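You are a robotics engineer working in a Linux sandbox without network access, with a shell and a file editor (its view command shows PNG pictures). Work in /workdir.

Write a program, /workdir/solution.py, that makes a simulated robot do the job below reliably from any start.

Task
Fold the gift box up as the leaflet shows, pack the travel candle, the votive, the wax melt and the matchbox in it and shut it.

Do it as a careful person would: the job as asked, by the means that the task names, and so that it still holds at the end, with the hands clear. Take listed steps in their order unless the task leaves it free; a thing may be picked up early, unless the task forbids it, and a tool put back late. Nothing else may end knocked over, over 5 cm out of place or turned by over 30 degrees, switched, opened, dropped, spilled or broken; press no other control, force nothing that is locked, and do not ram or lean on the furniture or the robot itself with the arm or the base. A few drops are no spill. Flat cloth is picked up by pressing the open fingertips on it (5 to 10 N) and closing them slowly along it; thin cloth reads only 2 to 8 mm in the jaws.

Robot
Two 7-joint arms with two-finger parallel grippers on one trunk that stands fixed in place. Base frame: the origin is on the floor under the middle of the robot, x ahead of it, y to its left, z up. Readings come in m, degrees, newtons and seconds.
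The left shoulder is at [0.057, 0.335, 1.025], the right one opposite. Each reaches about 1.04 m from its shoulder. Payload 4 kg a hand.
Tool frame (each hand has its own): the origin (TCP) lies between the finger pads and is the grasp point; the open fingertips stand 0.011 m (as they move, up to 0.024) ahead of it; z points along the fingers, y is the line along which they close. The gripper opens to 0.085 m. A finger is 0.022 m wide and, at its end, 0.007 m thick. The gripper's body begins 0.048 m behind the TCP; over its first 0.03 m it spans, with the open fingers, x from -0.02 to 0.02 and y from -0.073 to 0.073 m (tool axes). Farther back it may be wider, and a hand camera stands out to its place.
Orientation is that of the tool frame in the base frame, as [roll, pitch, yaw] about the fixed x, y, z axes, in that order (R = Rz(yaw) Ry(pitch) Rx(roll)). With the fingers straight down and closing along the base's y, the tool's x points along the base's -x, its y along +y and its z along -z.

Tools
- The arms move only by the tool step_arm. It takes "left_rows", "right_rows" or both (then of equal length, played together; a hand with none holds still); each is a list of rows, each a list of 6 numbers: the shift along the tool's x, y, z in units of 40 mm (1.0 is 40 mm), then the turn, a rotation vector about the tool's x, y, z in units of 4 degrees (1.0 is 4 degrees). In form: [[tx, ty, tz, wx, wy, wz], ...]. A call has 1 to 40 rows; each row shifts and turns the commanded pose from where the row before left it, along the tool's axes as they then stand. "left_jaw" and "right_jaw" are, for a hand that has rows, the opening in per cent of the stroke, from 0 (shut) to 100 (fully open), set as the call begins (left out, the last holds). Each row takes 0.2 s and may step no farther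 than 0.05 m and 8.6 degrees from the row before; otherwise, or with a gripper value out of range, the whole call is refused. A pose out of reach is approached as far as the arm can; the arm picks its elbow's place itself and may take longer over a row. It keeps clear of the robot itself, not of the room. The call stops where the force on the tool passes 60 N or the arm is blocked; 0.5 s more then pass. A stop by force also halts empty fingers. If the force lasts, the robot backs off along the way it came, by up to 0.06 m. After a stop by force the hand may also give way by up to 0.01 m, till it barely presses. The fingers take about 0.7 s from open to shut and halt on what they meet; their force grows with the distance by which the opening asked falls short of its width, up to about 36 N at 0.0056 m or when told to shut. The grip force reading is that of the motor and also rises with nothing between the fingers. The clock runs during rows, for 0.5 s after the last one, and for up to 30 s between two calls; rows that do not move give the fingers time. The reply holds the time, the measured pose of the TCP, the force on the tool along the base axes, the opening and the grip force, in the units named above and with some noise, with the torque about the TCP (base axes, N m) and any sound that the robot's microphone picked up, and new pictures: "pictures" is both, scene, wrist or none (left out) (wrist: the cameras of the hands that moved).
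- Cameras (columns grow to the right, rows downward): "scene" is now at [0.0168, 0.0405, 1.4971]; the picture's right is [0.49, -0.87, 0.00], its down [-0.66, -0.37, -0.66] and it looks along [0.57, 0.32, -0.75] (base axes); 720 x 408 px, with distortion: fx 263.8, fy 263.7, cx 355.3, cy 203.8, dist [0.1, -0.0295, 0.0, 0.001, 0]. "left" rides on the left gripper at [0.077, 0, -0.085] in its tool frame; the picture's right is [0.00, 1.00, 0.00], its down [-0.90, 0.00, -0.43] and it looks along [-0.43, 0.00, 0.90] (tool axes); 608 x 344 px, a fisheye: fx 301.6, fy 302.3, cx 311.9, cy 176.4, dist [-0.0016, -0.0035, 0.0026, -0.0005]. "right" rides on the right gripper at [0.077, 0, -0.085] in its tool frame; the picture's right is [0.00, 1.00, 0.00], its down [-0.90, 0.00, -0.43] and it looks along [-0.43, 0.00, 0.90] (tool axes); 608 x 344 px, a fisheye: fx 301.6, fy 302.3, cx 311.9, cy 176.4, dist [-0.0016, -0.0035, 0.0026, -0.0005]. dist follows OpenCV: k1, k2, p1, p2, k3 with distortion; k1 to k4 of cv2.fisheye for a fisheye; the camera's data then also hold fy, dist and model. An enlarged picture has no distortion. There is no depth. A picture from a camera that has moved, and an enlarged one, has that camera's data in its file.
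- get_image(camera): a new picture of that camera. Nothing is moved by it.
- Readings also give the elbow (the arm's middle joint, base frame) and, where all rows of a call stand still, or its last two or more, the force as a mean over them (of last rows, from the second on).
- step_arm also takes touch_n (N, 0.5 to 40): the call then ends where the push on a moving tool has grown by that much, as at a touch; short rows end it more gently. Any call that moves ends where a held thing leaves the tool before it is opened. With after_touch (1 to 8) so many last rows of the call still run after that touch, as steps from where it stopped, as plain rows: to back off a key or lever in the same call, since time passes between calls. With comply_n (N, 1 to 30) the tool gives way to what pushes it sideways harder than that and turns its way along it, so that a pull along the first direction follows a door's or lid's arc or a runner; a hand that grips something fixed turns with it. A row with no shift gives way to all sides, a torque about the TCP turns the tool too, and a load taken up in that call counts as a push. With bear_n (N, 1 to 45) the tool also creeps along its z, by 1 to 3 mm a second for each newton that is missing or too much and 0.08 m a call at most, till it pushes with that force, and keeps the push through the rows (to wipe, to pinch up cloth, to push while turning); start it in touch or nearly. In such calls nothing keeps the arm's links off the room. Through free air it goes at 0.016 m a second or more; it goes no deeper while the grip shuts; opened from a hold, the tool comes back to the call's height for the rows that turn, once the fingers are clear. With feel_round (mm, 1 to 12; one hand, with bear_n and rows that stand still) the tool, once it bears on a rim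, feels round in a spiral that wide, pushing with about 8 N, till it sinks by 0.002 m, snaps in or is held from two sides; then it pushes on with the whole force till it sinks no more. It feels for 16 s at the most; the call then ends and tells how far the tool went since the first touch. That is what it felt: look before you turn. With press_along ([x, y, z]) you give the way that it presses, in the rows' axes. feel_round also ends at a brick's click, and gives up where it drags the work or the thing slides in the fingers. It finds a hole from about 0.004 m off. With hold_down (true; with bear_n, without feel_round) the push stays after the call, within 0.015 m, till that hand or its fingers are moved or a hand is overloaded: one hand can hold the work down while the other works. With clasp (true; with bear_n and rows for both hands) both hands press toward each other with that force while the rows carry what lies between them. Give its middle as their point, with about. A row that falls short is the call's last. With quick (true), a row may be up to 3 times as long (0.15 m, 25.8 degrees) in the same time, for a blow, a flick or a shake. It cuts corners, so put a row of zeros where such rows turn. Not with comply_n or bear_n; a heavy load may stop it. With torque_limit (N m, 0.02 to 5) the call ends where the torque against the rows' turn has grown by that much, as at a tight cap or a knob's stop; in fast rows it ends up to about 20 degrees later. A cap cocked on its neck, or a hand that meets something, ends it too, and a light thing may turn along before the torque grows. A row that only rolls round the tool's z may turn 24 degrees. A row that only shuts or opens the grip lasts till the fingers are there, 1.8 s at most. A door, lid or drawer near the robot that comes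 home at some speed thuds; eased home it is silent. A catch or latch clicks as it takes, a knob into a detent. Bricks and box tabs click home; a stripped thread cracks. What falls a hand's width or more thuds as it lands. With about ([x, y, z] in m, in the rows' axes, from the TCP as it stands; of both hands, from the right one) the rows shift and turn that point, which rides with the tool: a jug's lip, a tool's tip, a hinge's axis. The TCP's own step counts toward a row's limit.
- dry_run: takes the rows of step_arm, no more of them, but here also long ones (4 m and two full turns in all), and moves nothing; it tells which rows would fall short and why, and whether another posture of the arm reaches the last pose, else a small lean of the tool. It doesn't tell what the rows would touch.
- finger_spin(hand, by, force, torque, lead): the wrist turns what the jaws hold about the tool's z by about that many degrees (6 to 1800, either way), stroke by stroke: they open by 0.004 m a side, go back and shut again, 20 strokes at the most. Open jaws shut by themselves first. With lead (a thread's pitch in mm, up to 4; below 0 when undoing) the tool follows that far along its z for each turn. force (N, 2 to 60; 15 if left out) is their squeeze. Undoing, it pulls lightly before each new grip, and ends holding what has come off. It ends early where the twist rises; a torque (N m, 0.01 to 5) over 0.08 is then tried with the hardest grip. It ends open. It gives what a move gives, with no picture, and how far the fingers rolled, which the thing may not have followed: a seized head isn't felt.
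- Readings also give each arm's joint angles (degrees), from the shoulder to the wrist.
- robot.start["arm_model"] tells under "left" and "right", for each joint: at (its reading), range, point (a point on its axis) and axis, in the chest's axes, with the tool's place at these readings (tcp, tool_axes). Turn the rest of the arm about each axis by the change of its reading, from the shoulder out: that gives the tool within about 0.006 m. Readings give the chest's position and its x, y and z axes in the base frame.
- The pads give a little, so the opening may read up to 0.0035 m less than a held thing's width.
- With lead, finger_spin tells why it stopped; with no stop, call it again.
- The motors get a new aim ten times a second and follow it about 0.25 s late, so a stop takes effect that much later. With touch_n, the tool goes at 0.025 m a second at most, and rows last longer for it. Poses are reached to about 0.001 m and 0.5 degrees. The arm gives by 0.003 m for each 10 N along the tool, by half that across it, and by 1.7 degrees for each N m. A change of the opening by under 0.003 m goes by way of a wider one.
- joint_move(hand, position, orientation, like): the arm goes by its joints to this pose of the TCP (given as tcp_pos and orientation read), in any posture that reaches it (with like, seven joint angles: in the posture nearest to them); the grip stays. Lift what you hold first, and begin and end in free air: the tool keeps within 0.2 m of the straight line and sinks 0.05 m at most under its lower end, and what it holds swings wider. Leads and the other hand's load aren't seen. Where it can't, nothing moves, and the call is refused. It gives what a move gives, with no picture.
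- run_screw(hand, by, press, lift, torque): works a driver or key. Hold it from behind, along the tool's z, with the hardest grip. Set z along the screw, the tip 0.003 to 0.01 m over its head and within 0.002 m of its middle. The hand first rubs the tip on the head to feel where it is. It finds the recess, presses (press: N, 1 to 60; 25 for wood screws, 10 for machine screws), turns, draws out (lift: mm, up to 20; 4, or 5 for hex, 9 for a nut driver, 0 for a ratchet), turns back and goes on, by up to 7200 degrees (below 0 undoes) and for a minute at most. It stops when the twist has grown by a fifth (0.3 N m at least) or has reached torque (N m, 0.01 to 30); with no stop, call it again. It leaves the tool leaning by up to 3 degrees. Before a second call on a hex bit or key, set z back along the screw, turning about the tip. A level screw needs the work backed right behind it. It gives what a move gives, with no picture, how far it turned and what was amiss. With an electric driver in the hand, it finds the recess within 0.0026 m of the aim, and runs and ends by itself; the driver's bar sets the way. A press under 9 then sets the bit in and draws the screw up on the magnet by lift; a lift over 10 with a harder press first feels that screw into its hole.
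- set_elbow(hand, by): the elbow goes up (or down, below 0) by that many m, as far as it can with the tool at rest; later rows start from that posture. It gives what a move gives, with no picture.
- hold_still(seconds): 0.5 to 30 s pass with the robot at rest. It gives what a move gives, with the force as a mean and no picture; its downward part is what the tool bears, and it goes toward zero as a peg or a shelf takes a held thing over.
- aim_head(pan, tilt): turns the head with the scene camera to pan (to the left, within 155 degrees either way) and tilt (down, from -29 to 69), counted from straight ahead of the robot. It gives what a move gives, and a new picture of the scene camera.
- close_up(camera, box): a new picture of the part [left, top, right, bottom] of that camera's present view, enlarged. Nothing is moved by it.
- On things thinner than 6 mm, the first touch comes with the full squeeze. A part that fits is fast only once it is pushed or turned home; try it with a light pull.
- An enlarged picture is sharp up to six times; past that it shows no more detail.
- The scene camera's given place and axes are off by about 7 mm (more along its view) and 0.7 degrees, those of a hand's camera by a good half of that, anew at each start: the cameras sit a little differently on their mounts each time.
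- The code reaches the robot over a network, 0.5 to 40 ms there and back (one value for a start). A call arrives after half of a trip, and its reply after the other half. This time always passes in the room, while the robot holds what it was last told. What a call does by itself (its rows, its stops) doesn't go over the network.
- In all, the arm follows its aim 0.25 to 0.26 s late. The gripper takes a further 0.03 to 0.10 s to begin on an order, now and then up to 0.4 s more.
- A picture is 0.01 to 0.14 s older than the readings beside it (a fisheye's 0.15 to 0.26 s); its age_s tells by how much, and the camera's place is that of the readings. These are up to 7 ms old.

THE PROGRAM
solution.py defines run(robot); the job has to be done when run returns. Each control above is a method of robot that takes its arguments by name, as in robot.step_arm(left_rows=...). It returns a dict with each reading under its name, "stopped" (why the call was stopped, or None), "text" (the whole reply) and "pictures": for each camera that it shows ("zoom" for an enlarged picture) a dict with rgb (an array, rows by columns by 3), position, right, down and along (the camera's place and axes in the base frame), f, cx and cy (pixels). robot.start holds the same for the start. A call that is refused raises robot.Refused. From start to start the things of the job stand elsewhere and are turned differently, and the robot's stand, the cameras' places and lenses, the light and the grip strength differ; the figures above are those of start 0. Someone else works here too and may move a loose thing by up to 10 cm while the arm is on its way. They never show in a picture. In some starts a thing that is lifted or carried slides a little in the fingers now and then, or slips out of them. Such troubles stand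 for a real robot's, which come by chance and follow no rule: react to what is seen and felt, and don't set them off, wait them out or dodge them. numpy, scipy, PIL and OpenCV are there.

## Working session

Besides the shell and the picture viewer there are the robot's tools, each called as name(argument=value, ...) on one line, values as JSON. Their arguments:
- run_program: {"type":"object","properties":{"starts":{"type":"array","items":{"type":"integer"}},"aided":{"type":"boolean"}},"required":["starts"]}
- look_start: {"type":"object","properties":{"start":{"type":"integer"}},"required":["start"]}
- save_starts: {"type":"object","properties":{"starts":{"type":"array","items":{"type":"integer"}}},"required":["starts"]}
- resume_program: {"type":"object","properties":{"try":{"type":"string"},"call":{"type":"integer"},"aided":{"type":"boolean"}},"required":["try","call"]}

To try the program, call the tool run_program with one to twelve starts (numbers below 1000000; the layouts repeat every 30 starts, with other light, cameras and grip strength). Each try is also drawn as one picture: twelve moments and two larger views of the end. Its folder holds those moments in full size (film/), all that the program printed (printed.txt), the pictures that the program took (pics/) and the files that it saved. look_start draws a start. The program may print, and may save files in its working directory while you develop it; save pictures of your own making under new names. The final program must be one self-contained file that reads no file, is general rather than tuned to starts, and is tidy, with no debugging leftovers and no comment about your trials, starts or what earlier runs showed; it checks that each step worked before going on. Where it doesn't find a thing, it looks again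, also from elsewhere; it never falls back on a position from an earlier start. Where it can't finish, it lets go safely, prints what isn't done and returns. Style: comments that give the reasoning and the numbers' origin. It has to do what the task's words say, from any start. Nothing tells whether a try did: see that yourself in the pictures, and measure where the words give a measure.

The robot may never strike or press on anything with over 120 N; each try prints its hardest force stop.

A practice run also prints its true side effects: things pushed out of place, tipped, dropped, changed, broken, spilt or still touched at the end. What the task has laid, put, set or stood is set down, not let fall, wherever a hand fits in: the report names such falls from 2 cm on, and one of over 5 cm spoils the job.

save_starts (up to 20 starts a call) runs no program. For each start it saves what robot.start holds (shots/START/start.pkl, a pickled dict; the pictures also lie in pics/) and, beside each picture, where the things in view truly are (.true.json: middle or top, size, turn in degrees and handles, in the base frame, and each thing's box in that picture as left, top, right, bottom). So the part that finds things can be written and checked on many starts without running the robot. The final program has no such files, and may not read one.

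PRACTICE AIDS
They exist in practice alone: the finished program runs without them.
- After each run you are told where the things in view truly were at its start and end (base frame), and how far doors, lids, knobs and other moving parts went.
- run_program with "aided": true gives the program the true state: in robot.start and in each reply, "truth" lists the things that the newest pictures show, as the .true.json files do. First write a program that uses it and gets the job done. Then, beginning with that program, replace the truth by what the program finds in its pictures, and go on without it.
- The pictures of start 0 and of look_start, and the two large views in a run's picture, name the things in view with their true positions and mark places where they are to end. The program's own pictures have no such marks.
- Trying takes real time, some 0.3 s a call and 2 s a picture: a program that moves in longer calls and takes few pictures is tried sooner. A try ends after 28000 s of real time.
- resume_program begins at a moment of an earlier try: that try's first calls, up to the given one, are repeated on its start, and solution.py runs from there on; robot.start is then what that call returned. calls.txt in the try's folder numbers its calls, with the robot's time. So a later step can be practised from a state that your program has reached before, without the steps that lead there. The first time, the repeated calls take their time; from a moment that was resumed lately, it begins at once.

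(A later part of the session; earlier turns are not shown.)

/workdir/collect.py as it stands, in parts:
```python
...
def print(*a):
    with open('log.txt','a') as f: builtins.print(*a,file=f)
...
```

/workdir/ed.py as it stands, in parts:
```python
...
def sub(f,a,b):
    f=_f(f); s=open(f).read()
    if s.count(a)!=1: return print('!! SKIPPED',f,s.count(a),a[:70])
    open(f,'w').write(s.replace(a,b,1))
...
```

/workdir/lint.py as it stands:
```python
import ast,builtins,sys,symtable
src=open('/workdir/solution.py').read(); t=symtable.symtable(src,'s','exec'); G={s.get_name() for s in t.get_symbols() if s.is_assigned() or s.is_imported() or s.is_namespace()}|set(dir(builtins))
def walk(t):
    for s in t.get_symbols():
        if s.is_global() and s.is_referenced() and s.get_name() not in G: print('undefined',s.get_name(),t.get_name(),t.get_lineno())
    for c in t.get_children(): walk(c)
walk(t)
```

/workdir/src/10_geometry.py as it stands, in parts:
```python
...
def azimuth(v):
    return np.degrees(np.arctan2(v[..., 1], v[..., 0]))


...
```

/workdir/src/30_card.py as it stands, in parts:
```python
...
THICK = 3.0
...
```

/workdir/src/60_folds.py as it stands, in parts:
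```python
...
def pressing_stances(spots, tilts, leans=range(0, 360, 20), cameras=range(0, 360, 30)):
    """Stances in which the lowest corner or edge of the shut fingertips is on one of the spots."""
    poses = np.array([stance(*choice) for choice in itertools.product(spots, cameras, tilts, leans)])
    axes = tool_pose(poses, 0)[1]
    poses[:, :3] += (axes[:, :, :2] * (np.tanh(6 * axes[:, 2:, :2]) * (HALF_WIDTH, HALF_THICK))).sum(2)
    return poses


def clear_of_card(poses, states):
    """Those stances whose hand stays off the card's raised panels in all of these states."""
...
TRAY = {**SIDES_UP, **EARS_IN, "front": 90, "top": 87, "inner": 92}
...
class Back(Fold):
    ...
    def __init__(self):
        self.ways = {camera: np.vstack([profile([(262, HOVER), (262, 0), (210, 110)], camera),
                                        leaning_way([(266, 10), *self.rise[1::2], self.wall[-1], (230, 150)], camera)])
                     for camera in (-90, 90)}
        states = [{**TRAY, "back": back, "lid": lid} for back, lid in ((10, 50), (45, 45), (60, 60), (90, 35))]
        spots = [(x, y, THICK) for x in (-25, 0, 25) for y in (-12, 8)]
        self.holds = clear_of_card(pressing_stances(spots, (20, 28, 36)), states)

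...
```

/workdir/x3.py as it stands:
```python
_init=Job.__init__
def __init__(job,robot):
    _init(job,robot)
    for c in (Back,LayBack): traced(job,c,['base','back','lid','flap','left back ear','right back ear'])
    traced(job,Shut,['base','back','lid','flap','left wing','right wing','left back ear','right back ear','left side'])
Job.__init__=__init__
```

```bash
cd /workdir; cat src/80_*
```

```text
# ---------------------------------------------------------------------------------------------
# Handling the four things
# ---------------------------------------------------------------------------------------------

CARRY = 48.0  # a carried thing's foot clears the walls by 10 mm, and could fall less than 50
GRIP_HEIGHT = 5.0  # the fingertips' height over a gripped thing's foot
# Where each thing goes in the box, in this order. The fingers close across the box, where the walls and the
# neighbours leave each 12.6 mm finger 3 mm to let go. The front 13 mm stay free for the flap.
SLOTS = {"matchbox": (-34, 29.5), "travel candle": (28, 31.5), "wax melt": (29.5, -19), "votive": (-32, -21.5)}


class Handler:
    """Picks things up and sets them down."""

    def __init__(self, scene):
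        self.scene, self.arms = scene, scene.arms

    @staticmethod
    def grasps(thing, tilts):
        """Stances that close on the thing's width. A lean across that brings far things within reach."""
        cameras = np.arange(0, 360, 15) if thing.round else thing.heading + vec(0, 180)
        poses = []
        for camera, tilt, side in itertools.product(cameras, tilts, (0, 180)):
            low = GRIP_HEIGHT + 0.6 * HALF_WIDTH * np.sin(np.radians(tilt))
            past = toward(camera + side) * (low - 0.6 * thing.height) * np.tan(np.radians(tilt))
            poses.append(stance(thing.foot + past + UP * low, camera, tilt, camera + side))
        return np.array(poses)

    def best_grasp(self, thing, hands=HANDS, tilts=(0,)):
        """The margin, hand and stance of the best grasp; of two good ones, that of the nearer arm."""
        planner = self.scene.planner(self.scene.card.changed({"z": self.scene.card["z"] - 8}), without=thing.name)
        nobody = np.zeros((1, 4))
        found = [(*planner.best_stance(hand, self.grasps(thing, tilts), nobody, self.opening(thing)), hand) for hand in hands]
        margin, pose, hand = max(found, key=lambda f: min(f[0], 8) - np.linalg.norm(f[1][:3] - SHOULDER * MIRROR[f[2]]) / 100)
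        return margin, hand, pose

    @staticmethod
    def opening(thing):
        return min(thing.width + 24, STROKE)

    def holds(self, hand, thing):
        return abs(self.arms.width(hand) - thing.width) < 8

    def pick(self, name, hand, tilts=(0,)):
        """Grip a thing and lift it. Returns it as gripped and the grasp, or None if it has to be planned anew."""
        scene, arms = self.scene, self.arms
        for _ in range(3):
            thing = scene.things[name]
            margin, _, grasp = self.best_grasp(thing, [hand], tilts)
            if margin < -4:
                return None
            scene.planner(scene.card).travel({hand: moved(grasp, UP * 60)}, {hand: self.opening(thing)})
            arms.grip(hand, self.opening(thing), wait=1)
            seen = find_thing(scene.view(hand), name, scene.ground, thing.foot, 130, 1.0)
            if seen is None:
                self.find_again(name, hand)
                continue
            scene.things[name] = seen
            if np.linalg.norm(seen.foot - thing.foot) < 15 and (seen.round or abs(wrap(2 * (seen.heading - thing.heading))) < 30):
                break
        else:
            return None
        grasp = moved(grasp, seen.foot - thing.foot)
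        if not seen.round:
            turned = wrap(2 * (seen.heading - thing.heading)) / 2
            grasp = stances_placed(vec(*seen.foot, turned), moved(grasp, -seen.foot))
        arms.go(hand, [moved(grasp, UP * 45), moved(grasp, UP * (seen.height + 2))], step=20)
        if arms.go(hand, grasp, step=4, touch_n=5) and arms.tip(hand)[2] > grasp[2] + 3:
            arms.lift(hand)
            return None
        # Asking for 8 mm less than the width gives the full squeeze.
        arms.move({hand: stance_of(*arms.aim[hand], seen.width - 8)}, {hand: seen.width - 8}, wait=3)
        grasp = arms.stance(hand)
        arms.shift(hand, UP * CARRY, step=12)
        if self.holds(hand, seen):
            del scene.things[name]
            return seen, grasp
        self.find_again(name, hand)
        return None

    def find_again(self, name, hand):
        """Get the hand out of the way and look for a thing all over the table."""
        planner = self.scene.planner(self.scene.card)
        for each in (hand, other(hand)):
            planner.park(each)
            if self.scene.search_things([name]):
                return
        raise Failed(f"lost sight of the {name}")

    def carry(self, hand, thing, grasp, foot, turned):
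        """Carry the gripped thing to hang over a place, turned by that much; False if it slipped out."""
        goal = stances_placed(vec(*foot, turned), moved(grasp, -thing.foot))
        load = thing.points((0,)) - grasp[:3]
        self.scene.planner(self.scene.card).travel({hand: moved(goal, UP * (CARRY + thing.foot[2] - foot[2]))}, load={hand: load})
        return self.holds(hand, thing)

    def set_down(self, hand, thing, grasp, foot, turned):
        """Lower the thing until it stands, and let go. Returns by how much it came to rest too high."""
        arms = self.arms
        goal = stances_placed(vec(*foot, turned), moved(grasp, -thing.foot))
        arms.go(hand, np.r_[goal[:2], arms.stance(hand)[2], goal[3:]])
        arms.go(hand, moved(goal, -UP * 6), step=4, touch_n=3)
        high = arms.stance(hand)[2] - goal[2]
        if high > 12 and self.holds(hand, thing):
            arms.lift(hand, CARRY - high)
            return high
        arms.move({hand: stance_of(*arms.aim[hand], thing.width + 5)}, {hand: thing.width + 5}, wait=3)
        arms.lift(hand, HOVER)
        return 0.0

    def set_aside(self, name, keep_clear):
        """Move a thing to a bare place, away from some points."""
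        scene = self.scene
        for _ in range(4):
            thing = scene.things[name]
            _, hand, grasp = self.best_grasp(thing, tilts=(0, 15, 30, 42))
            if self.bare_place(thing, hand, grasp, keep_clear) is None:
                hand = other(hand)
            held = self.pick(name, hand, (0, 15, 30, 42))
            if held is None:
                continue
            thing, grasp = held
            foot = self.bare_place(thing, hand, grasp, keep_clear)
            if foot is not None and not self.carry(hand, thing, grasp, foot, 0):
                self.find_again(name, hand)
                continue
            place = thing.foot if foot is None else foot
            self.set_down(hand, thing, grasp, place, 0)
            scene.things[name] = Thing(name, place, thing.heading)
            if foot is not None:
                return
        raise Failed(f"could not move the {name} aside")

    def bare_place(self, thing, hand, grasp, keep_clear):
        """The nearest place for a thing with room for the fingers, in easy reach; None if there is none."""
        places = bare_places(self.scene, keep_clear, [t.foot for t in self.scene.things.values() if t.name != thing.name])
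        cost = np.linalg.norm(places - thing.foot, axis=1) + np.linalg.norm(places - keep_clear.mean(0), axis=1)
        planner = self.scene.planner(self.scene.card.changed({"z": self.scene.card["z"] - 8}), without=thing.name)
        for place in places[np.argsort(cost)][:150]:
            upright = stance(place + UP * GRIP_HEIGHT, grasp[5])
            if all(planner.sweep(hand, [pose], self.opening(thing))[0] > 4 for pose in (moved(grasp, place - thing.foot), upright)):
                return place
        return None

    def packing_stance(self, name, hand, camera):
        """The degrees to spare and the stance at a thing's slot, with the camera near that azimuth if it is all one."""
        frame = self.scene.card.frame()
        poses = np.array([stance(placed(frame, (*SLOTS[name], THICK + GRIP_HEIGHT)), frame[3] + side) for side in (90, -90)])
        return max(zip(postures(hand, poses)[0], poses), key=lambda pair: min(pair[0], 15) - abs(wrap(pair[1][5] - camera)) / 90)

    def pack(self, name):
        scene = self.scene
        for _ in range(5):
            thing = scene.things[name]
            hands = [hand for hand in HANDS if self.packing_stance(name, hand, 0)[0] > -4]
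            if not hands:
                raise Failed("no arm reaches into the box")
            margin, hand, _ = self.best_grasp(thing, hands)
            if margin < 0:
                self.set_aside(name, scene.card.points())
                continue
            held = self.pick(name, hand)
            if held is None:
                continue
            thing, grasp = held
            for _ in range(3):
                frame = scene.card.frame()
                foot = placed(frame, (*SLOTS[name], THICK))
                camera = self.packing_stance(name, hand, grasp[5])[1][5]
                if not self.carry(hand, thing, grasp, foot, camera - grasp[5]):
                    break
                self.arms.grip(hand, self.arms.opening[hand], wait=1)
                scene.look([hand, "scene"])
                now = scene.card.frame()
                if np.linalg.norm(now[:2] - frame[:2]) > 15:
                    continue
                foot = placed(now, (*SLOTS[name], THICK))
                if not self.holds(hand, thing):
                    break
                if not self.set_down(hand, thing, grasp, foot, camera + now[3] - frame[3] - grasp[5]):
                    scene.packed[name] = Thing(name, foot, now[3] + 90)
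                    return
            else:
                raise Failed(f"the {name} does not go into the box")
            self.find_again(name, hand)
        raise Failed(f"could not pack the {name}")


def bare_places(scene, keep_clear, taken):
    """Places on the table for a thing: 38 mm from its edge, 62 from some points and 90 from other things."""
    ground = scene.ground
    places = ground.grid[::3, ::3][ground.room[::3, ::3] > 38] * (1, 1, 0) + UP * scene.card["z"]
    places = places[cKDTree(keep_clear[:, :2]).query(places[:, :2])[0] > 62]
    return places[(cdist(places, np.reshape(taken, (-1, 3))) > 90).all(1)]


# ---------------------------------------------------------------------------------------------
# Sliding the box to where both arms can work on it
# ---------------------------------------------------------------------------------------------

FLAT_OUTLINE = np.vstack([along_outline(panel[3], 30) for panel in PANELS.values()])
PIVOT = vec(0, 45, 0)  # the blank's middle
FOOTING = np.vstack([PANELS["base"][3], (0, 150, 0)])
LEAST_MARGIN, GOOD_MARGIN = -4.0, 6.0


def placed_all(frames, points):
    return points @ turn_about(UP, frames[:, 3]).transpose(0, 2, 1) + frames[:, None, :3]


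class Stager:
    """Chooses working places and slides the box to them.

    It is slid by a standing side wall. The flat blank can only be drawn along under two fingertips,
    which slip too much to turn it, and is moved no farther than the first fold needs.
    """

    def __init__(self, scene, handler):
        self.scene, self.handler, self.arms = scene, handler, scene.arms
        points = scene.ground.points
        self.bare = Planner(self.arms, scene.card["z"], points)
        self.fixed = cKDTree(points[points[:, 2] < scene.ground.level + 5, :2])
        self.refusals = {}

    def walls(self):
        """The middles of the standing side walls, 24 mm up: there the fingers clear what is packed."""
        return [vec(sx * (SIDE_HINGE + 4), 0, 24) for sx, name in SIDE_NAME.items() if self.scene.card[f"{name} side"] > 55]

    def supported(self, frames):
        """Whether the base and the lid's middle lie on the table, and the blank is 22 mm from the fixed things."""
        ground = self.scene.ground
        gaps = self.fixed.query(placed_all(frames, FLAT_OUTLINE)[..., :2], distance_upper_bound=50)[0].min(1)
        return (ground.at(ground.room, placed_all(frames, FOOTING)).min(1) >= 15) & (gaps >= 22)

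    def margin(self, frame, fold):
        ground = self.scene.ground
        if ground.at(ground.room, placed(frame, fold.low_points())).min(initial=99) < 15:
            return HOPELESS
        return fold.plan(self.bare, frame)[0]

    def serves(self, frame, folds, needed):
        """Whether all the folds have that margin at a frame. One that hasn't is tried first next time."""
        for fold in sorted(folds, key=lambda fold: -self.refusals.get(fold, 0)):
            if self.margin(frame, fold) < needed:
                self.refusals[fold] = max(self.refusals.values(), default=0) + 1
                return False
        return True

    def candidates(self):
        """Frames for the blank, the likeliest first."""
        ground, here = self.scene.ground, self.scene.card.frame()
        yaws = range(0, 360, 15) if self.walls() else here[3:]
        frames = np.array([(x, y, here[2], yaw) for x in range(350, 680, 25) for y in range(-450, 451, 25) for yaw in yaws], float)
        frames = frames[ground.at(ground.room, frames) > 70]
        frames = frames[self.supported(frames)]
        if not self.walls():
            return frames[np.argsort(np.linalg.norm(frames - here, axis=1))]
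        # The arms do best with the blank midway between them, its lid pointing 15 degrees ahead of either side.
        middle = frames[:, :3] + toward(frames[:, 3] + 90) * 50
        askew = np.abs(np.abs(wrap(frames[:, 3] + 90)) - 75)
        cost = np.hypot(middle[:, 0] - 480, 0.7 * middle[:, 1]) + np.minimum(2 * askew, 60) + 0.3 * np.abs(wrap(frames[:, 3] - here[3]))
        return frames[np.argsort(cost)]

    def slides(self, goal):
        """Ways of frames from here to the goal that keep the blank on the table and off the fixed things."""
        ground, here = self.scene.ground, self.scene.card.frame()
        start, end = (placed(frame, PIVOT) for frame in (here, goal))
        turned = wrap(goal[3] - here[3])
        random = np.random.default_rng(0)
        for trial in range(40):
            aside = np.r_[random.normal(0, 45, 2), 0] * (trial > 2)
            shares = ((0, 1), (0, 0), (1, 1))[trial] if trial < 3 else np.sort(random.uniform(-0.2, 1.2, 2)).clip(0, 1)
            ends = [start + share * (end - start) + aside for share in shares]
            way = sampled([stance(start, 0), stance(ends[0], 0), stance(ends[1], turned), stance(end, turned)], 15, 5)
            yaws = here[3] + way[:, 5]
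            frames = np.c_[way[:, :3] - turn_about(UP, yaws) @ PIVOT, yaws]
            edges = placed_all(frames, FLAT_OUTLINE)
            gaps = self.fixed.query(edges[..., :2], distance_upper_bound=50)[0].min(1)
            gone = np.linalg.norm(way[:, :3] - start, axis=1)
            room = ground.at(ground.room, way)
            # The blank may start in touch with something, but must then draw away from it.
            if (gaps >= np.minimum(gaps[0] - 3 + 0.3 * gone, 18)).all() and room.min() > min(50, room[0] - 5):
                yield frames, edges.reshape(-1, 3)

    def in_the_way(self, swept, working):
        """The things to move: those that the card would meet, and those where the fingers have to work."""
        return [name for name, thing in self.scene.things.items()
                if np.linalg.norm((swept - thing.foot)[:, :2], axis=1).min() < thing.radius + 12
                or np.linalg.norm((working - thing.foot)[:, :2], axis=1).min() < thing.radius + 28]

    def driver(self, frames):
        """The margin, hand and stances that can slide the box along a way."""
        grips = itertools.product(self.walls(), (90, -90)) if self.walls() else itertools.product([UP * THICK], range(0, 360, 90))
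        ways = [np.c_[placed_all(frames, point[None])[:, 0], np.zeros((len(frames), 2)), frames[:, 3] + side] for point, side in grips]
        options = [(self.bare.sweep(hand, way[np.r_[:len(way):4, -1]], self.opening())[0], hand, way) for hand in HANDS for way in ways]
        return max(options, key=lambda option: option[0] + min(postures(option[1], option[2][[0, -1]])[0].min(), 40) / 100)

    def opening(self):
        return 22.0 if self.walls() else STROKE

    def slide_to(self, goal):
        """The hand and stances of a slide, the points swept and the few things in its way; None if there is none."""
        slides = [(way, swept, self.in_the_way(swept, placed(goal, FLAT_OUTLINE))) for way, swept in self.slides(goal)]
        for way, swept, moves in sorted(slides, key=lambda slide: len(slide[2]) + len(slide[0]) / 100)[:3]:
            reach, hand, poses = self.driver(way)
            places = bare_places(self.scene, swept, [t.foot for name, t in self.scene.things.items() if name not in moves])
            if reach > LEAST_MARGIN and len(places) >= 25 * len(moves):
                return hand, poses, swept, moves
        return None

    def working_place(self, folds):
        """The frame that serves the longest run of folds from the first on."""
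        here = self.scene.card.frame()
        frames, folds = self.candidates()[:500], folds if self.walls() else folds[:1]
        for needed in (GOOD_MARGIN, 2, LEAST_MARGIN):
            best, count = None, 0
            for frame in [here] * bool(self.supported(here[None])[0]) + list(frames):
                if self.serves(frame, folds[:count + 1], needed) and (frame is here or self.slide_to(frame)):
                    best, count = frame, count + 1
                    while count < len(folds) and self.serves(frame, [folds[count]], needed):
                        count += 1
                    if count == len(folds):
                        break
            if count:
                return best
        raise Failed("found no place where both arms can work on the box")

    def slide(self, goal):
        scene, arms = self.scene, self.arms
        hand, way, swept, moves = self.slide_to(goal)
        before = scene.card.frame()
        for name in moves:
            self.handler.set_aside(name, np.vstack([swept, scene.card.points()]))
        planner = scene.planner(scene.card)
        park = planner.parking_stance(other(hand), postures(hand, way[::3])[1])
        planner.travel({hand: moved(way[0], UP * HOVER), other(hand): park}, {hand: self.opening()})
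        scene.look([hand, "scene"])
        now = scene.card.frame()
        start = stances_placed(vec(*now[:3], now[3] - before[3]), moved(way[0], -before[:3]))
        if np.linalg.norm(start - way[0]) > 15 or self.in_the_way(swept, swept[:1]):
            return
        way = way + np.linspace(1, 0, len(way))[:, None] * (start - way[0])
        arms.go(hand, [moved(start, UP * 40), moved(start, UP * 18)], step=20)
        if self.walls():
            if not arms.go(hand, start, step=4, touch_n=3):
                arms.go(hand, start, 0, wait=3)
                arms.go(hand, way, step=25, wait=1)
                arms.go(hand, way[-1], self.opening(), wait=2)
        else:
            arms.touch(hand, -UP * 26)
            arms.bear(hand, -UP, 8, wait=3)
            # The card follows by about five sixths.
            way[:, :3] = arms.stance(hand)[:3] + 1.2 * (way[:, :3] - start[:3])
            arms.go(hand, way, step=10, bear_n=8)
        arms.lift(hand, HOVER + 40)
        scene.card = scene.card.changed({"x": goal[0], "y": goal[1], "yaw": goal[3]})
        scene.card = scene.refound([scene.close_up(goal[:3], 400)])
        scene.look([hand, "scene"])

    def stage(self, folds):
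        """See to it that the first of these folds can be done. A slide serves as many of them as it can."""
        scene, goal = self.scene, None
        for _ in range(7):
            here = scene.card.frame()
            arrived = goal is not None and np.linalg.norm(placed(here, FLAT_OUTLINE) - placed(goal, FLAT_OUTLINE), axis=1).max() < 12
            if arrived or self.serves(here, folds[:1], 0):
                for name in self.in_the_way(scene.card.points(), placed(here, folds[0].low_points(45))):
                    self.handler.set_aside(name, np.vstack([scene.card.points(), placed(here, FLAT_OUTLINE)]))
                return
            if goal is None or not self.walls() or self.slide_to(goal) is None:
                goal = self.working_place(folds)
            if (goal != here).any():
                self.slide(goal)
        raise Failed("could not slide the box to a working place")
```

```bash
cd /workdir; cat src/40_*
```

```text
# ---------------------------------------------------------------------------------------------
# Seeing
# ---------------------------------------------------------------------------------------------

# Colours as (log red/green, log blue/green), less those of the picture's greys. Taken that way
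# they vary by about 0.03 between cameras and lights. The candle's is its label's, the matchbox's its top's.
COLOURS = {"grey": (0, 0), "card": (0.30, 0.06), "travel candle": (0.14, -0.26), "votive": (0.23, -0.70),
           "wax melt": (0.19, 0.32), "matchbox": (-0.28, 0.30)}
LABEL = {name: number for number, name in enumerate([*COLOURS, "dark"])}

# The task gives a good half of 7 mm and 0.7 degrees as a hand camera's error, and all of it for the
# scene camera.
ERROR_SPREAD = np.repeat([[5, 0.4], [8, 0.7]], 3, axis=1)

RIM = [along_outline(panel[3], 6) for panel in PANELS.values()]
RIM_PANEL = np.repeat(np.arange(len(RIM)), [len(rim) for rim in RIM])
RIM_ENDS = np.cumsum([len(rim) for rim in RIM])[:-1]
RIM = np.vstack(RIM)


def card_rim(maps, eye):
    """The rim of each panel's face toward the eye. The cut edges are brown and don't count."""
    axes, shifts = (np.array(part) for part in zip(*maps.values()))
    from_above = ((eye - shifts) * axes[:, :, 2]).sum(1) > THICK / 2
    shifts = shifts + axes[:, :, 2] * THICK * from_above[:, None]
    return (axes[RIM_PANEL] @ RIM[:, :, None])[:, :, 0] + shifts[RIM_PANEL]


def closed(mask, size=5):
    return cv2.morphologyEx(mask.astype(np.uint8), cv2.MORPH_CLOSE, np.ones((size, size), np.uint8)) > 0


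def depth_in(mask):
    return cv2.distanceTransform(mask.astype(np.uint8), cv2.DIST_L2, 5)


class View:
    """A picture with its pixels sorted by colour.

    error holds the camera's shift and turn on its mount, in the mount's axes. blockers are spheres
    round what may hide the card.
    """

    def __init__(self, picture, camera, mount, error, blockers):
        self.picture, self.camera, self.mount, self.error = picture, camera, mount, error
        self.smooth = cv2.GaussianBlur(np.asarray(picture["rgb"], np.float32), (0, 0), 0.7) + 4
        light = self.smooth.mean(2)
        colour = np.log(self.smooth[..., [0, 2]] / self.smooth[..., 1:2])
        greys = (light > 80) & (np.abs(colour[..., 0]) < 0.2) & (np.abs(colour[..., 1] + 0.1) < 0.3)
        if not greys.any():
            raise Failed("a picture shows nothing to judge its colours by")
        colour -= np.median(colour[greys], axis=0)
        self.light = light / np.median(light[greys])
        self.labels = np.argmin([((colour - known) ** 2).sum(2) for known in COLOURS.values()], 0).astype(np.uint8)
        self.labels[self.light < 0.33] = LABEL["dark"]
        self.pink = closed(self.labels == LABEL["card"])  # closed over the creases and the slits
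        self.blocked = self.discs(blockers + [0, 0, 0, 3])
        self.hidden = (self.blocked | ~closed(self.labels != LABEL["dark"], 9)) & ~self.pink
        self.usable = depth_in(np.pad(~self.hidden, 1))[1:-1, 1:-1] > 3
        # The distance to the pink's outline, with hidden pixels taken to be like their nearest neighbours.
        nearest = ndimage.distance_transform_edt(self.hidden, return_distances=False, return_indices=True)
        filled = self.pink[tuple(nearest)]
        signed = np.where(filled, 0.5 - depth_in(filled), depth_in(~filled) - 0.5)
        self.outline_distance = cv2.GaussianBlur(signed.clip(-200, 200), (0, 0), 0.8)

    def eye(self):
        return vec(*self.picture["position"]) * 1000 + self.mount @ self.error[:3]

    def project(self, points):
        """The columns and rows of points, by OpenCV's lens models; far off the picture if behind it."""
        p = self.picture
        axes = turn(self.mount @ self.error[3:]) @ np.column_stack([p["right"], p["down"], p["along"]])
        x, y, z = np.moveaxis((points - self.eye()) @ axes, -1, 0)
        k = p.get("dist")
        if p.get("model") == "fisheye":
            off = np.hypot(x, y) + 1e-9
            angle = np.arctan2(off, z)
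            scale = angle * np.polyval([*k[::-1], 1], np.minimum(angle, 1.3) ** 2) / off
            x, y = x * scale, y * scale
        else:
            x, y = x / np.maximum(z, 1), y / np.maximum(z, 1)
            if k is not None:
                r2 = np.minimum(x * x + y * y, 3)
                scale = np.polyval([k[4], k[1], k[0], 1], r2) + 2 * np.clip(k[2] * y + k[3] * x, -0.1, 0.1)
                x, y = x * scale + k[3] * r2, y * scale + k[2] * r2
        return np.stack([p["cx"] + p["f"] * x, p["cy"] + p.get("fy", p["f"]) * y], -1).clip(-5000, 5000)

    def discs(self, spheres):
        mask = np.zeros(self.labels.shape, np.uint8)
        rays = spheres[:, :3] - self.eye()
        distance = np.linalg.norm(rays, axis=1)
        ahead = (rays @ self.picture["along"] > 0.3 * distance) & (distance > spheres[:, 3] * 1.05)
        across = np.cross(rays, self.picture["down"] + 0.01 * np.asarray(self.picture["right"]))
        across /= np.linalg.norm(across, axis=1, keepdims=True)
        upward = np.cross(rays, across) / distance[:, None]
        ring = toward(np.arange(0, 360, 30))
        for centre, radius, a, b, far in zip(*(part[ahead] for part in (spheres[:, :3], spheres[:, 3], across, upward, distance))):
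            rim = centre + radius / np.sqrt(1 - (radius / far) ** 2) * (ring[:, :1] * a + ring[:, 1:2] * b)
            cv2.fillPoly(mask, [self.project(rim).round().astype(np.int32)], 1)
        return mask > 0

    def sample(self, image, points, outside=0):
        """An image's values where points are seen."""
        at = np.atleast_3d(self.project(points).reshape(-1, points.shape[-2], 2)).astype(np.float32)
        values = cv2.remap(image, at, None, cv2.INTER_NEAREST, borderValue=outside)
        return values.reshape(points.shape[:-1] + image.shape[2:])

    def drawn(self, card):
        """The card's silhouette, and the pixels of its rim points."""
        pixels = self.project(card_rim(card.maps(), self.eye()))
        mask = np.zeros(self.labels.shape, np.uint8)
        for face in np.split((pixels * 8).round().astype(np.int32), RIM_ENDS):
            cv2.fillPoly(mask, [face], 1, shift=3)
        return mask > 0, pixels

    def area_per_pixel(self, card):
        return (np.linalg.norm(card.frame()[:3] - self.eye()) / self.picture["f"]) ** 2

    def outline_points(self, card):
        """Which rim points lie on the silhouette's outline, where nothing hides it."""
        mask, pixels = self.drawn(card)
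        pixels = pixels[None].astype(np.float32)
        depth = cv2.remap(depth_in(closed(mask)), pixels, None, cv2.INTER_LINEAR, borderValue=9)[0]
        usable = cv2.remap(self.usable.astype(np.uint8), pixels, None, cv2.INTER_NEAREST)[0]
        return (depth < 1.8) & (usable > 0)

    def offsets(self, maps, chosen):
        """How many pixels those rim points lie outside the pink."""
        pixels = self.project(card_rim(maps, self.eye())[chosen])
        return ndimage.map_coordinates(self.outline_distance, pixels.T[::-1], order=1, mode="nearest")


def agreement(card, views):
    """The area in square mm where the model covers pink, less that where it covers something else."""
    total = 0.0
    for view in views:
        mask = view.drawn(card)[0]
        total += (2 * np.count_nonzero(mask & view.pink) - np.count_nonzero(mask & ~view.hidden)) * view.area_per_pixel(card)
    return total


def scanned(card, views, name, values, reluctance=0.5):
    """The card with that one value tried in turn; the present one is kept unless another is clearly better."""
    trials = [card] + [card.changed({name: value}) for value in values]
    return max(trials, key=lambda trial: agreement(trial, views) - reluctance * abs(trial[name] - card[name]))


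def fitted(card, views, spread, errors=None, prior=None):
    """Fit the card's outline to the pink one by robust Gauss-Newton steps.

    spread names the values to fit, with how far each may be from the prior's. errors, if given, are
    the cameras' mounting errors and are fitted too, in place. Returns the card, the share of its
    visible outline that lies within 2 pixels or 2.5 mm of the pink's, and how uncertain each value remains.
    """
    names, cameras = list(spread), sorted({view.camera for view in views}) if errors else []
    x = np.concatenate([[card[name] for name in names]] + [errors[camera] for camera in cameras])
    expected = np.r_[[(prior or card)[name] for name in names], np.zeros(6 * len(cameras))]
    sigma = np.concatenate([list(spread.values())] + [ERROR_SPREAD[int(camera == "scene")] for camera in cameras])

    def unpack(x):
        for i, camera in enumerate(cameras):
            errors[camera][:] = x[len(names) + 6 * i:][:6]
        return card.changed(dict(zip(names, x)))

    def offsets(x):
        maps = unpack(x).maps()
        return np.concatenate([view.offsets(maps, part) for view, part in zip(views, chosen)])

    for pixels in (12, 6, 3, 2, 1.5) if not errors else (20, 12, 6, 3, 2, 1.5, 1.5):
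        chosen = [view.outline_points(unpack(x)) for view in views]
        for _ in range(2):
            now = offsets(x)
            slopes = np.stack([(offsets(x + 0.1 * unit) - now) / 0.1 for unit in np.eye(len(x))], 1)
            # Neighbouring points share their errors, so ten of them count as one.
            weights = 0.1 / (1 + (now / pixels) ** 2) ** 2
            stiffness = slopes.T @ (slopes * weights[:, None]) + np.diag(sigma ** -2.0)
            x = x - np.linalg.solve(stiffness, slopes.T @ (weights * now) + (x - expected) / sigma ** 2)
    sizes = np.concatenate([np.linalg.norm(card_rim(unpack(x).maps(), view.eye())[part] - view.eye(), axis=1) / view.picture["f"]
                            for view, part in zip(views, chosen)])
    close = np.abs(offsets(x)) < np.maximum(2, 2.5 / sizes)
    doubt = dict(zip(names, np.sqrt(np.diag(np.linalg.inv(stiffness)))))
    return unpack(x), close.sum() / max(len(close), 40), doubt


def plane_grid(centre, half, spacing):
    """Points on the level plane through centre; the first index runs along x, the second along y."""
    steps = np.arange(-half, half + spacing / 2, spacing)
    return centre + np.stack([*np.meshgrid(steps, steps, indexing="ij"), np.zeros((len(steps),) * 2)], -1)


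def find_blank(view, table, doubt):
    """The flat blank as the pink patch of about its area, 690 square cm; None if there is none."""
    grid = plane_grid(vec(500, 0, table + THICK), 1000, 4)
    patches, count = ndimage.label(ndimage.binary_opening(view.sample(view.pink.astype(np.uint8), grid), iterations=2))
    areas = np.bincount(patches.ravel())[1:] * 16
    if not count or areas.max() < 40000:
        return None
    middle = grid[patches == np.argmax(areas) + 1].mean(0)
    offset = Card(dict(x=0, y=0, z=0, yaw=0)).points().mean(0)[1]
    fits = []
    for half in (0, 180):  # the outline is nearly the same end for end, so both ways are fitted
        trials = [Card(dict(zip("xyz", middle - toward(yaw + 90) * offset), z=table, yaw=yaw))
                  for yaw in range(half, half + 180, 6)]
        rough = max(trials, key=lambda card: agreement(card, [view]))
        fits.append(fitted(rough, [view], dict(x=30, y=30, yaw=15, z=doubt)))
    card, share, _ = max(fits, key=lambda fit: fit[1])
    return card if share > 0.7 else None


class TableMap:
    """Where the table is bare, and a cloud of points over whatever else stands on it."""

    SPACING = 5.0

    def __init__(self, view, blank):
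        self.view, self.level = view, blank["z"]
        self.grid = plane_grid(vec(500, -100, self.level), 900, self.SPACING)
        # The table is the smooth grey round the blank. Even against the grey wall its edge is a step
        # of over 2 per cent a pixel. Its holes are the blank and the loose things.
        steps = np.hypot(*(cv2.Sobel(np.log(view.smooth), -1, dx, 1 - dx) for dx in (0, 1))).max(2) / 8
        plain = (steps < 0.014) & (view.labels == LABEL["grey"]) & (view.light > 0.55) & ~view.blocked
        patches = view.sample(ndimage.label(ndimage.binary_opening(plain, iterations=2))[0].astype(np.float32), self.grid).astype(int)
        self.card = self.flat(view.drawn(blank)[0])
        beside = np.bincount(patches[self.grown(self.card, 40)], minlength=2)[1:]
        bare = self.grown(np.isin(patches, 1 + np.flatnonzero(beside > 0.1 * beside.max())), 7)
        hull = np.zeros(bare.shape, np.uint8)
        self.top = cv2.fillConvexPoly(hull, cv2.convexHull(np.argwhere(bare)[:, ::-1].astype(np.int32)), 1) > 0
        self.open_ground = bare | (self.grown(self.card, 20) & self.top)
        self.room, self.points = None, None

    def flat(self, mask):
        return self.view.sample(mask.astype(np.uint8), self.grid) > 0

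    def grown(self, mask, radius):
        return depth_in(~mask) * self.SPACING <= radius

    def opened(self, mask, radius):
        return self.grown(depth_in(mask) * self.SPACING > radius, radius)

    def at(self, image, points):
        cells = np.round((points[..., :2] - self.grid[0, 0, :2]) / self.SPACING).astype(int)
        return image[tuple(np.moveaxis(cells.clip(0, len(image) - 1), -1, 0))]

    def complete(self, things):
        """Count the places of the loose things as bare, and raise obstacles over the rest."""
        view = self.view
        loose = self.flat(view.discs(np.array([(*thing.middle(), 48) for thing in things])))
        free = ~self.opened(~(self.open_ground | (loose & self.top)), 9)
        self.room = depth_in(free) * self.SPACING
        floor = self.flat((view.light < 0.65) & np.isin(view.labels, (LABEL["grey"], LABEL["dark"]))) & ~self.top
        clear = free | floor | loose | self.grown(self.card, 10)
        # What is narrower than 30 mm is the table's own edge or a leg; what is nearer than 230 mm, the robot.
        taken = self.opened(self.flat(~view.blocked) & ~clear, 15) & (self.grid[..., 0] > 230)
        # One picture has no depth, so each thing is taken to be as tall as its outline allows, up to the leaflet's 270 mm.
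        columns = self.grid[::3, ::3][taken[::3, ::3]][:, None] + np.arange(0, 280, 18.0)[:, None] * UP
        eye = view.eye()
        behind = eye + (columns - eye) * ((eye[2] - self.level) / (eye[2] - columns[..., 2:]))
        self.points = columns[np.cumsum(self.at(clear, behind), axis=1) == 0]


# Each thing's height, the width at which it is gripped, its length across that, and the area
# and height of the patch of its colour. The votive and the melt show their sides too.
THINGS = {"travel candle": (26, 48, 48, 1130, 26), "matchbox": (17, 36, 53, 1850, 17),
          "votive": (28, 41, 41, 1320, 14), "wax melt": (18, 44, 46, 1400, 9)}


class Thing:
    """A thing to pack: the middle of its foot, and the azimuth of its length."""

    def __init__(self, name, foot, heading=0.0):
        self.name, self.foot, self.heading = name, foot, heading
        self.height, self.width, self.length = THINGS[name][:3]
        self.round = name != "matchbox"
        self.radius = (self.length if self.round else np.hypot(self.width, self.length)) / 2

    def middle(self):
        return self.foot + UP * self.height / 2

    def points(self, heights=(0.4, 1)):
        corners = vec((1, 1, 0), (1, -1, 0), (-1, -1, 0), (-1, 1, 0)) * (self.length, self.width, 0) / 2
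        rim = toward(np.arange(0, 360, 22.5)) * self.radius if self.round else np.vstack([corners, along_outline(corners, 9)])
        rim = np.vstack([rim, rim * 0.5])
        return np.vstack([placed((*self.foot, self.heading), rim + UP * self.height * h) for h in heights])


def find_thing(view, name, ground, near, within, spacing=1.5):
    """The thing whose foot is about as high as near and within that far of it; None if it isn't seen."""
    height, width, _, area, level = THINGS[name]
    grid = plane_grid(near + UP * level, within + 45, spacing)
    labels, size = view.sample(view.labels, grid), round(8 / spacing) | 1
    # Where the votive's yellow blurs into the grey table, it has the candle's colour.
    near_votive = depth_in(closed(labels != LABEL["votive"], size)) < 4 / spacing
    labels[near_votive & (labels == LABEL["travel candle"])] = LABEL["votive"]
    own = ndimage.binary_fill_holes(closed(labels == LABEL[name], size))  # over the lettering
    patches, count = ndimage.label(~closed(~own, size))
    found = []
    for number, box in enumerate(ndimage.find_objects(patches), 1):
        cells = grid[box][patches[box] == number]
        middle = cells.mean(0)
        ray = view.eye() - middle
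        sides = width * 2 * (height - level) * np.hypot(*ray[:2]) / ray[2]
        misfit = abs(np.log(len(cells) * spacing ** 2 / (area + sides)))
        if misfit > 0.4 or np.linalg.norm(middle[:2] - near[:2]) > within:
            continue
        spreads, directions = np.linalg.eigh(np.cov(cells[:, :2].T))
        ring = middle + toward(np.arange(0, 360, 15)) * 55
        # Bare table round it tells it from the pieces of the other kit, some of which have its colour.
        if spreads[1] > 5 * spreads[0] or ground.at(ground.open_ground, ring).mean() < 0.35:
            continue
        (x, y), (a, b), angle = cv2.minAreaRect(cells[:, :2].astype(np.float32))
        heading = angle + 90 * (b > a)
        if name == "matchbox":
            middle = vec(x, y, middle[2])
        found.append((misfit + np.linalg.norm(middle - near) / 1500, Thing(name, middle - UP * level, heading)))
    return min(found, key=lambda pair: pair[0])[1] if found else None
```

```bash
cd /workdir; ls pics | head -50; ls runs | tail -12; cat off.py; cat ed.py; cat mont.py
```

```text
m.png
m0.png
m1.png
o.png
047_start66
048_start60
048_start61
048_start62
048_start66
049_start60
049_start61
049_start62
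049_start66
050_start60
051_start60
052_start60
import sys,glob,pickle,zlib,time,os
os.chdir('/tmp')
exec(''.join(open(f).read()+'\n' for f in sorted(glob.glob('/workdir/src/*.py')))+open('/workdir/dev.py').read())
log=print
def load(r,k):
    f=glob.glob(f'/workdir/runs/{r}*/ck_{k:02d}_*.bin')[0]; blob=open(f,'rb').read()
    class R: pass
    rb=R(); rb.start=pickle.loads(zlib.decompress(blob)).get('reading') or pickle.load(open('/workdir/shots/12/start.pkl','rb'))
    job=Job(rb); restore(job,blob); return job
def topmap(job,frames=(),extra=None):
    sc=job.scene; g=sc.ground; im=np.zeros(g.room.shape+(3,),'uint8'); im[g.room>0]=90; im[g.room>22]=130
    k=3; im=cv2.resize(im,None,fx=k,fy=k,interpolation=cv2.INTER_NEAREST)
    def dots(p,c):
        for q in ((p[:,:2]-g.grid[0,0,:2])/5*k).astype(int): cv2.circle(im,(int(q[1]),int(q[0])),1,c,-1)
    dots(g.points,(200,0,0)); dots(sc.card.points(),(255,150,150))
    for t in sc.things.values(): dots(t.points(),(255,255,0))
    for f in frames: dots(placed(f,FLAT_OUTLINE),(0,255,0))
    if extra is not None: dots(extra,(0,200,255))
    return im[::-1,::-1][100:900]
def loadviews(r):
    V=pickle.load(open(glob.glob(f'/workdir/runs/{r}*/views.pkl')[0],'rb'))
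    return V
def mk(d): return View({**d['pic'],'rgb':cv2.imdecode(d['pic']['rgb'],1)},d['cam'],d['mount'],d['error'].copy(),d['bulk'])
def overlay(v,card):
    im=np.array(v.picture['rgb']).copy(); im[v.hidden]=im[v.hidden]//2+np.array([0,0,80],'uint8')
    e=v.pink^ndimage.binary_erosion(v.pink); im[e]=(0,255,0)
    m,px=v.drawn(card); ch=v.outline_points(card)
    for p,c in zip(px,ch): cv2.circle(im,(int(round(p[0])),int(round(p[1]))),1 if c else 0,(255,255,0) if c else (0,0,255),-1)
    return im
def sheet(ims,cols,w=600):
    ims=[cv2.resize(i,(w,int(w*.567)),interpolation=cv2.INTER_AREA) for i in ims]
    while len(ims)%cols: ims.append(ims[0]*0)
    cv2.imwrite('/workdir/pics/m.png',np.vstack([np.hstack(ims[i:i+cols]) for i in range(0,len(ims),cols)])[...,::-1])
import glob
def _f(f): return glob.glob(f'/workdir/src/{f}*.py')[0] if f.isdigit() else '/workdir/'+f
def sub(f,a,b):
    f=_f(f); s=open(f).read()
    if s.count(a)!=1: return print('!! SKIPPED',f,s.count(a),a[:70])
    open(f,'w').write(s.replace(a,b,1))
def cut(f,a,b,new):
    """replace from the start of a up to (not including) b"""
    f=_f(f); s=open(f).read()
    if s.count(a)!=1 or b and b not in s[s.index(a):]: return print('!! SKIPPED',f,s.count(a),a[:70])
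    i=s.index(a); j=s.index(b,i) if b else len(s); open(f,'w').write(s[:i]+new+s[j:])
import sys,glob,os
from PIL import Image, ImageDraw
# usage: mont.py run pattern cols width [first last]
run=max(glob.glob('/workdir/runs/*'),key=os.path.getmtime) if sys.argv[1]=='l' else sorted(glob.glob('/workdir/runs/*_start'+sys.argv[1]))[-1]
pats=sys.argv[2].split(','); cols=int(sys.argv[3]); w=int(sys.argv[4])
fs=sorted(f for p in pats for f in glob.glob(run+'/pics/*'+p+'.png') if not os.path.basename(f).startswith('000'))
if len(sys.argv)>5:
    fs=[f for f in fs if int(sys.argv[5])<=int(os.path.basename(f).split('_')[0])<=int(sys.argv[6])]
h=int(w*0.57); W=Image.new('RGB',(w*cols,h*((len(fs)+cols-1)//cols)))
for i,f in enumerate(fs):
    m=Image.open(f).convert('RGB'); m.thumbnail((w,h),Image.LANCZOS) if m.width>w else None
    if m.width<w*0.9 and m.height<h*0.9: k=min(w/m.width,h/m.height); m=m.resize((int(m.width*k),int(m.height*k)),Image.LANCZOS)
    ImageDraw.Draw(m).text((4,4),os.path.basename(f)[:-4],fill='yellow'); W.paste(m,(w*(i%cols),h*(i//cols)))
W.save('/workdir/pics/m.png'); print(run,len(fs))
```

View /workdir/start0/pics/000_scene.png

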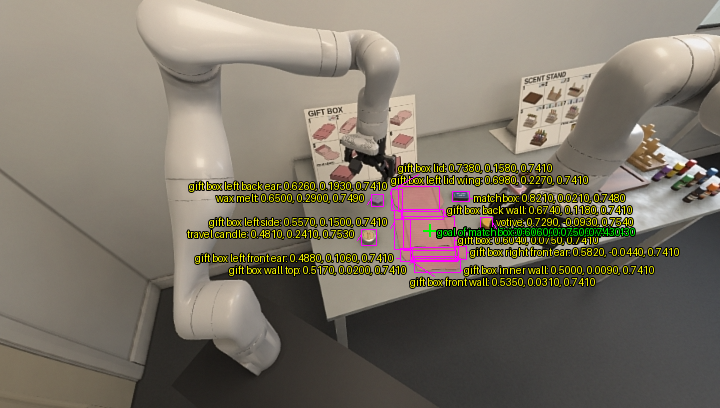

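```bash
cd /workdir; cat > /tmp/e.py <<'E'
exec(open('/workdir/ed.py').read())
sub('60','''        spots = [(x, y, THICK) for x in (-25, 0, 25) for y in (-12, 8)]
        self.holds = clear_of_card(pressing_stances(spots, (20, 28, 36)), states)''','''        spots = [(x, y, THICK) for x in (-25, 0, 25) for y in (-20, -6, 8)]
        self.holds = clear_of_card(pressing_stances(spots, (20, 28, 36)), states)''')
E
python3 /tmp/e.py; cat > /tmp/t.py <<'E'
exec(open('/workdir/off.py').read())
for states in ([(10,50),(45,45),(60,60),(90,35)],[(10,50),(45,45),(60,45),(90,25)],[(10,50),(45,45),(60,40),(88,15)]):
  for ys in ((-12,8),(-24,-12,0,10)):
    for tilts in ((20,28,36),(20,28,36,42)):
      st=[{**TRAY,'back':b,'lid':l} for b,l in states]
      h=clear_of_card(pressing_stances([(x,y,THICK) for x in (-25,0,25) for y in ys],tilts),st)
      print(states[-1],ys,tilts,len(h), np.unique(np.round(azimuth(h[:,3:5]))))
E
python3 /tmp/t.py
```

```text
(90, 35) (-12, 8) (20, 28, 36) 19 [-140. -120. -100.  -80.  -60.]
(90, 35) (-12, 8) (20, 28, 36, 42) 37 [-140. -120. -100.  -80.  -60.  -40.]
(90, 35) (-24, -12, 0, 10) (20, 28, 36) 55 [-140. -120. -100.  -80.  -60.  -40.]
(90, 35) (-24, -12, 0, 10) (20, 28, 36, 42) 89 [-140. -120. -100.  -80.  -60.  -40.]
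(90, 25) (-12, 8) (20, 28, 36) 196 [-160. -140. -120. -100.  -80.  -60.  -40.  -20.]
(90, 25) (-12, 8) (20, 28, 36, 42) 236 [-160. -140. -120. -100.  -80.  -60.  -40.  -20.]
(90, 25) (-24, -12, 0, 10) (20, 28, 36) 412 [-160. -140. -120. -100.  -80.  -60.  -40.  -20.]
(90, 25) (-24, -12, 0, 10) (20, 28, 36, 42) 482 [-160. -140. -120. -100.  -80.  -60.  -40.  -20.]
(88, 15) (-12, 8) (20, 28, 36) 733 [-160. -140. -120. -100.  -80.  -60.  -40.  -20.    0.  180.]
(88, 15) (-12, 8) (20, 28, 36, 42) 823 [-160. -140. -120. -100.  -80.  -60.  -40.  -20.    0.  180.]
(88, 15) (-24, -12, 0, 10) (20, 28, 36) 1437 [-160. -140. -120. -100.  -80.  -60.  -40.  -20.    0.  180.]
(88, 15) (-24, -12, 0, 10) (20, 28, 36, 42) 1611 [-160. -140. -120. -100.  -80.  -60.  -40.  -20.    0.  180.]
```

```bash
cd /workdir; cat > /tmp/e.py <<'E'
exec(open('/workdir/ed.py').read())
sub('60','((10, 50), (45, 45), (60, 60), (90, 35))','((10, 50), (45, 45), (60, 45), (90, 25))')
E
python3 /tmp/e.py; ./B until=12 exp=x3.py; python3 lint.py
```

```text
(no output)
```

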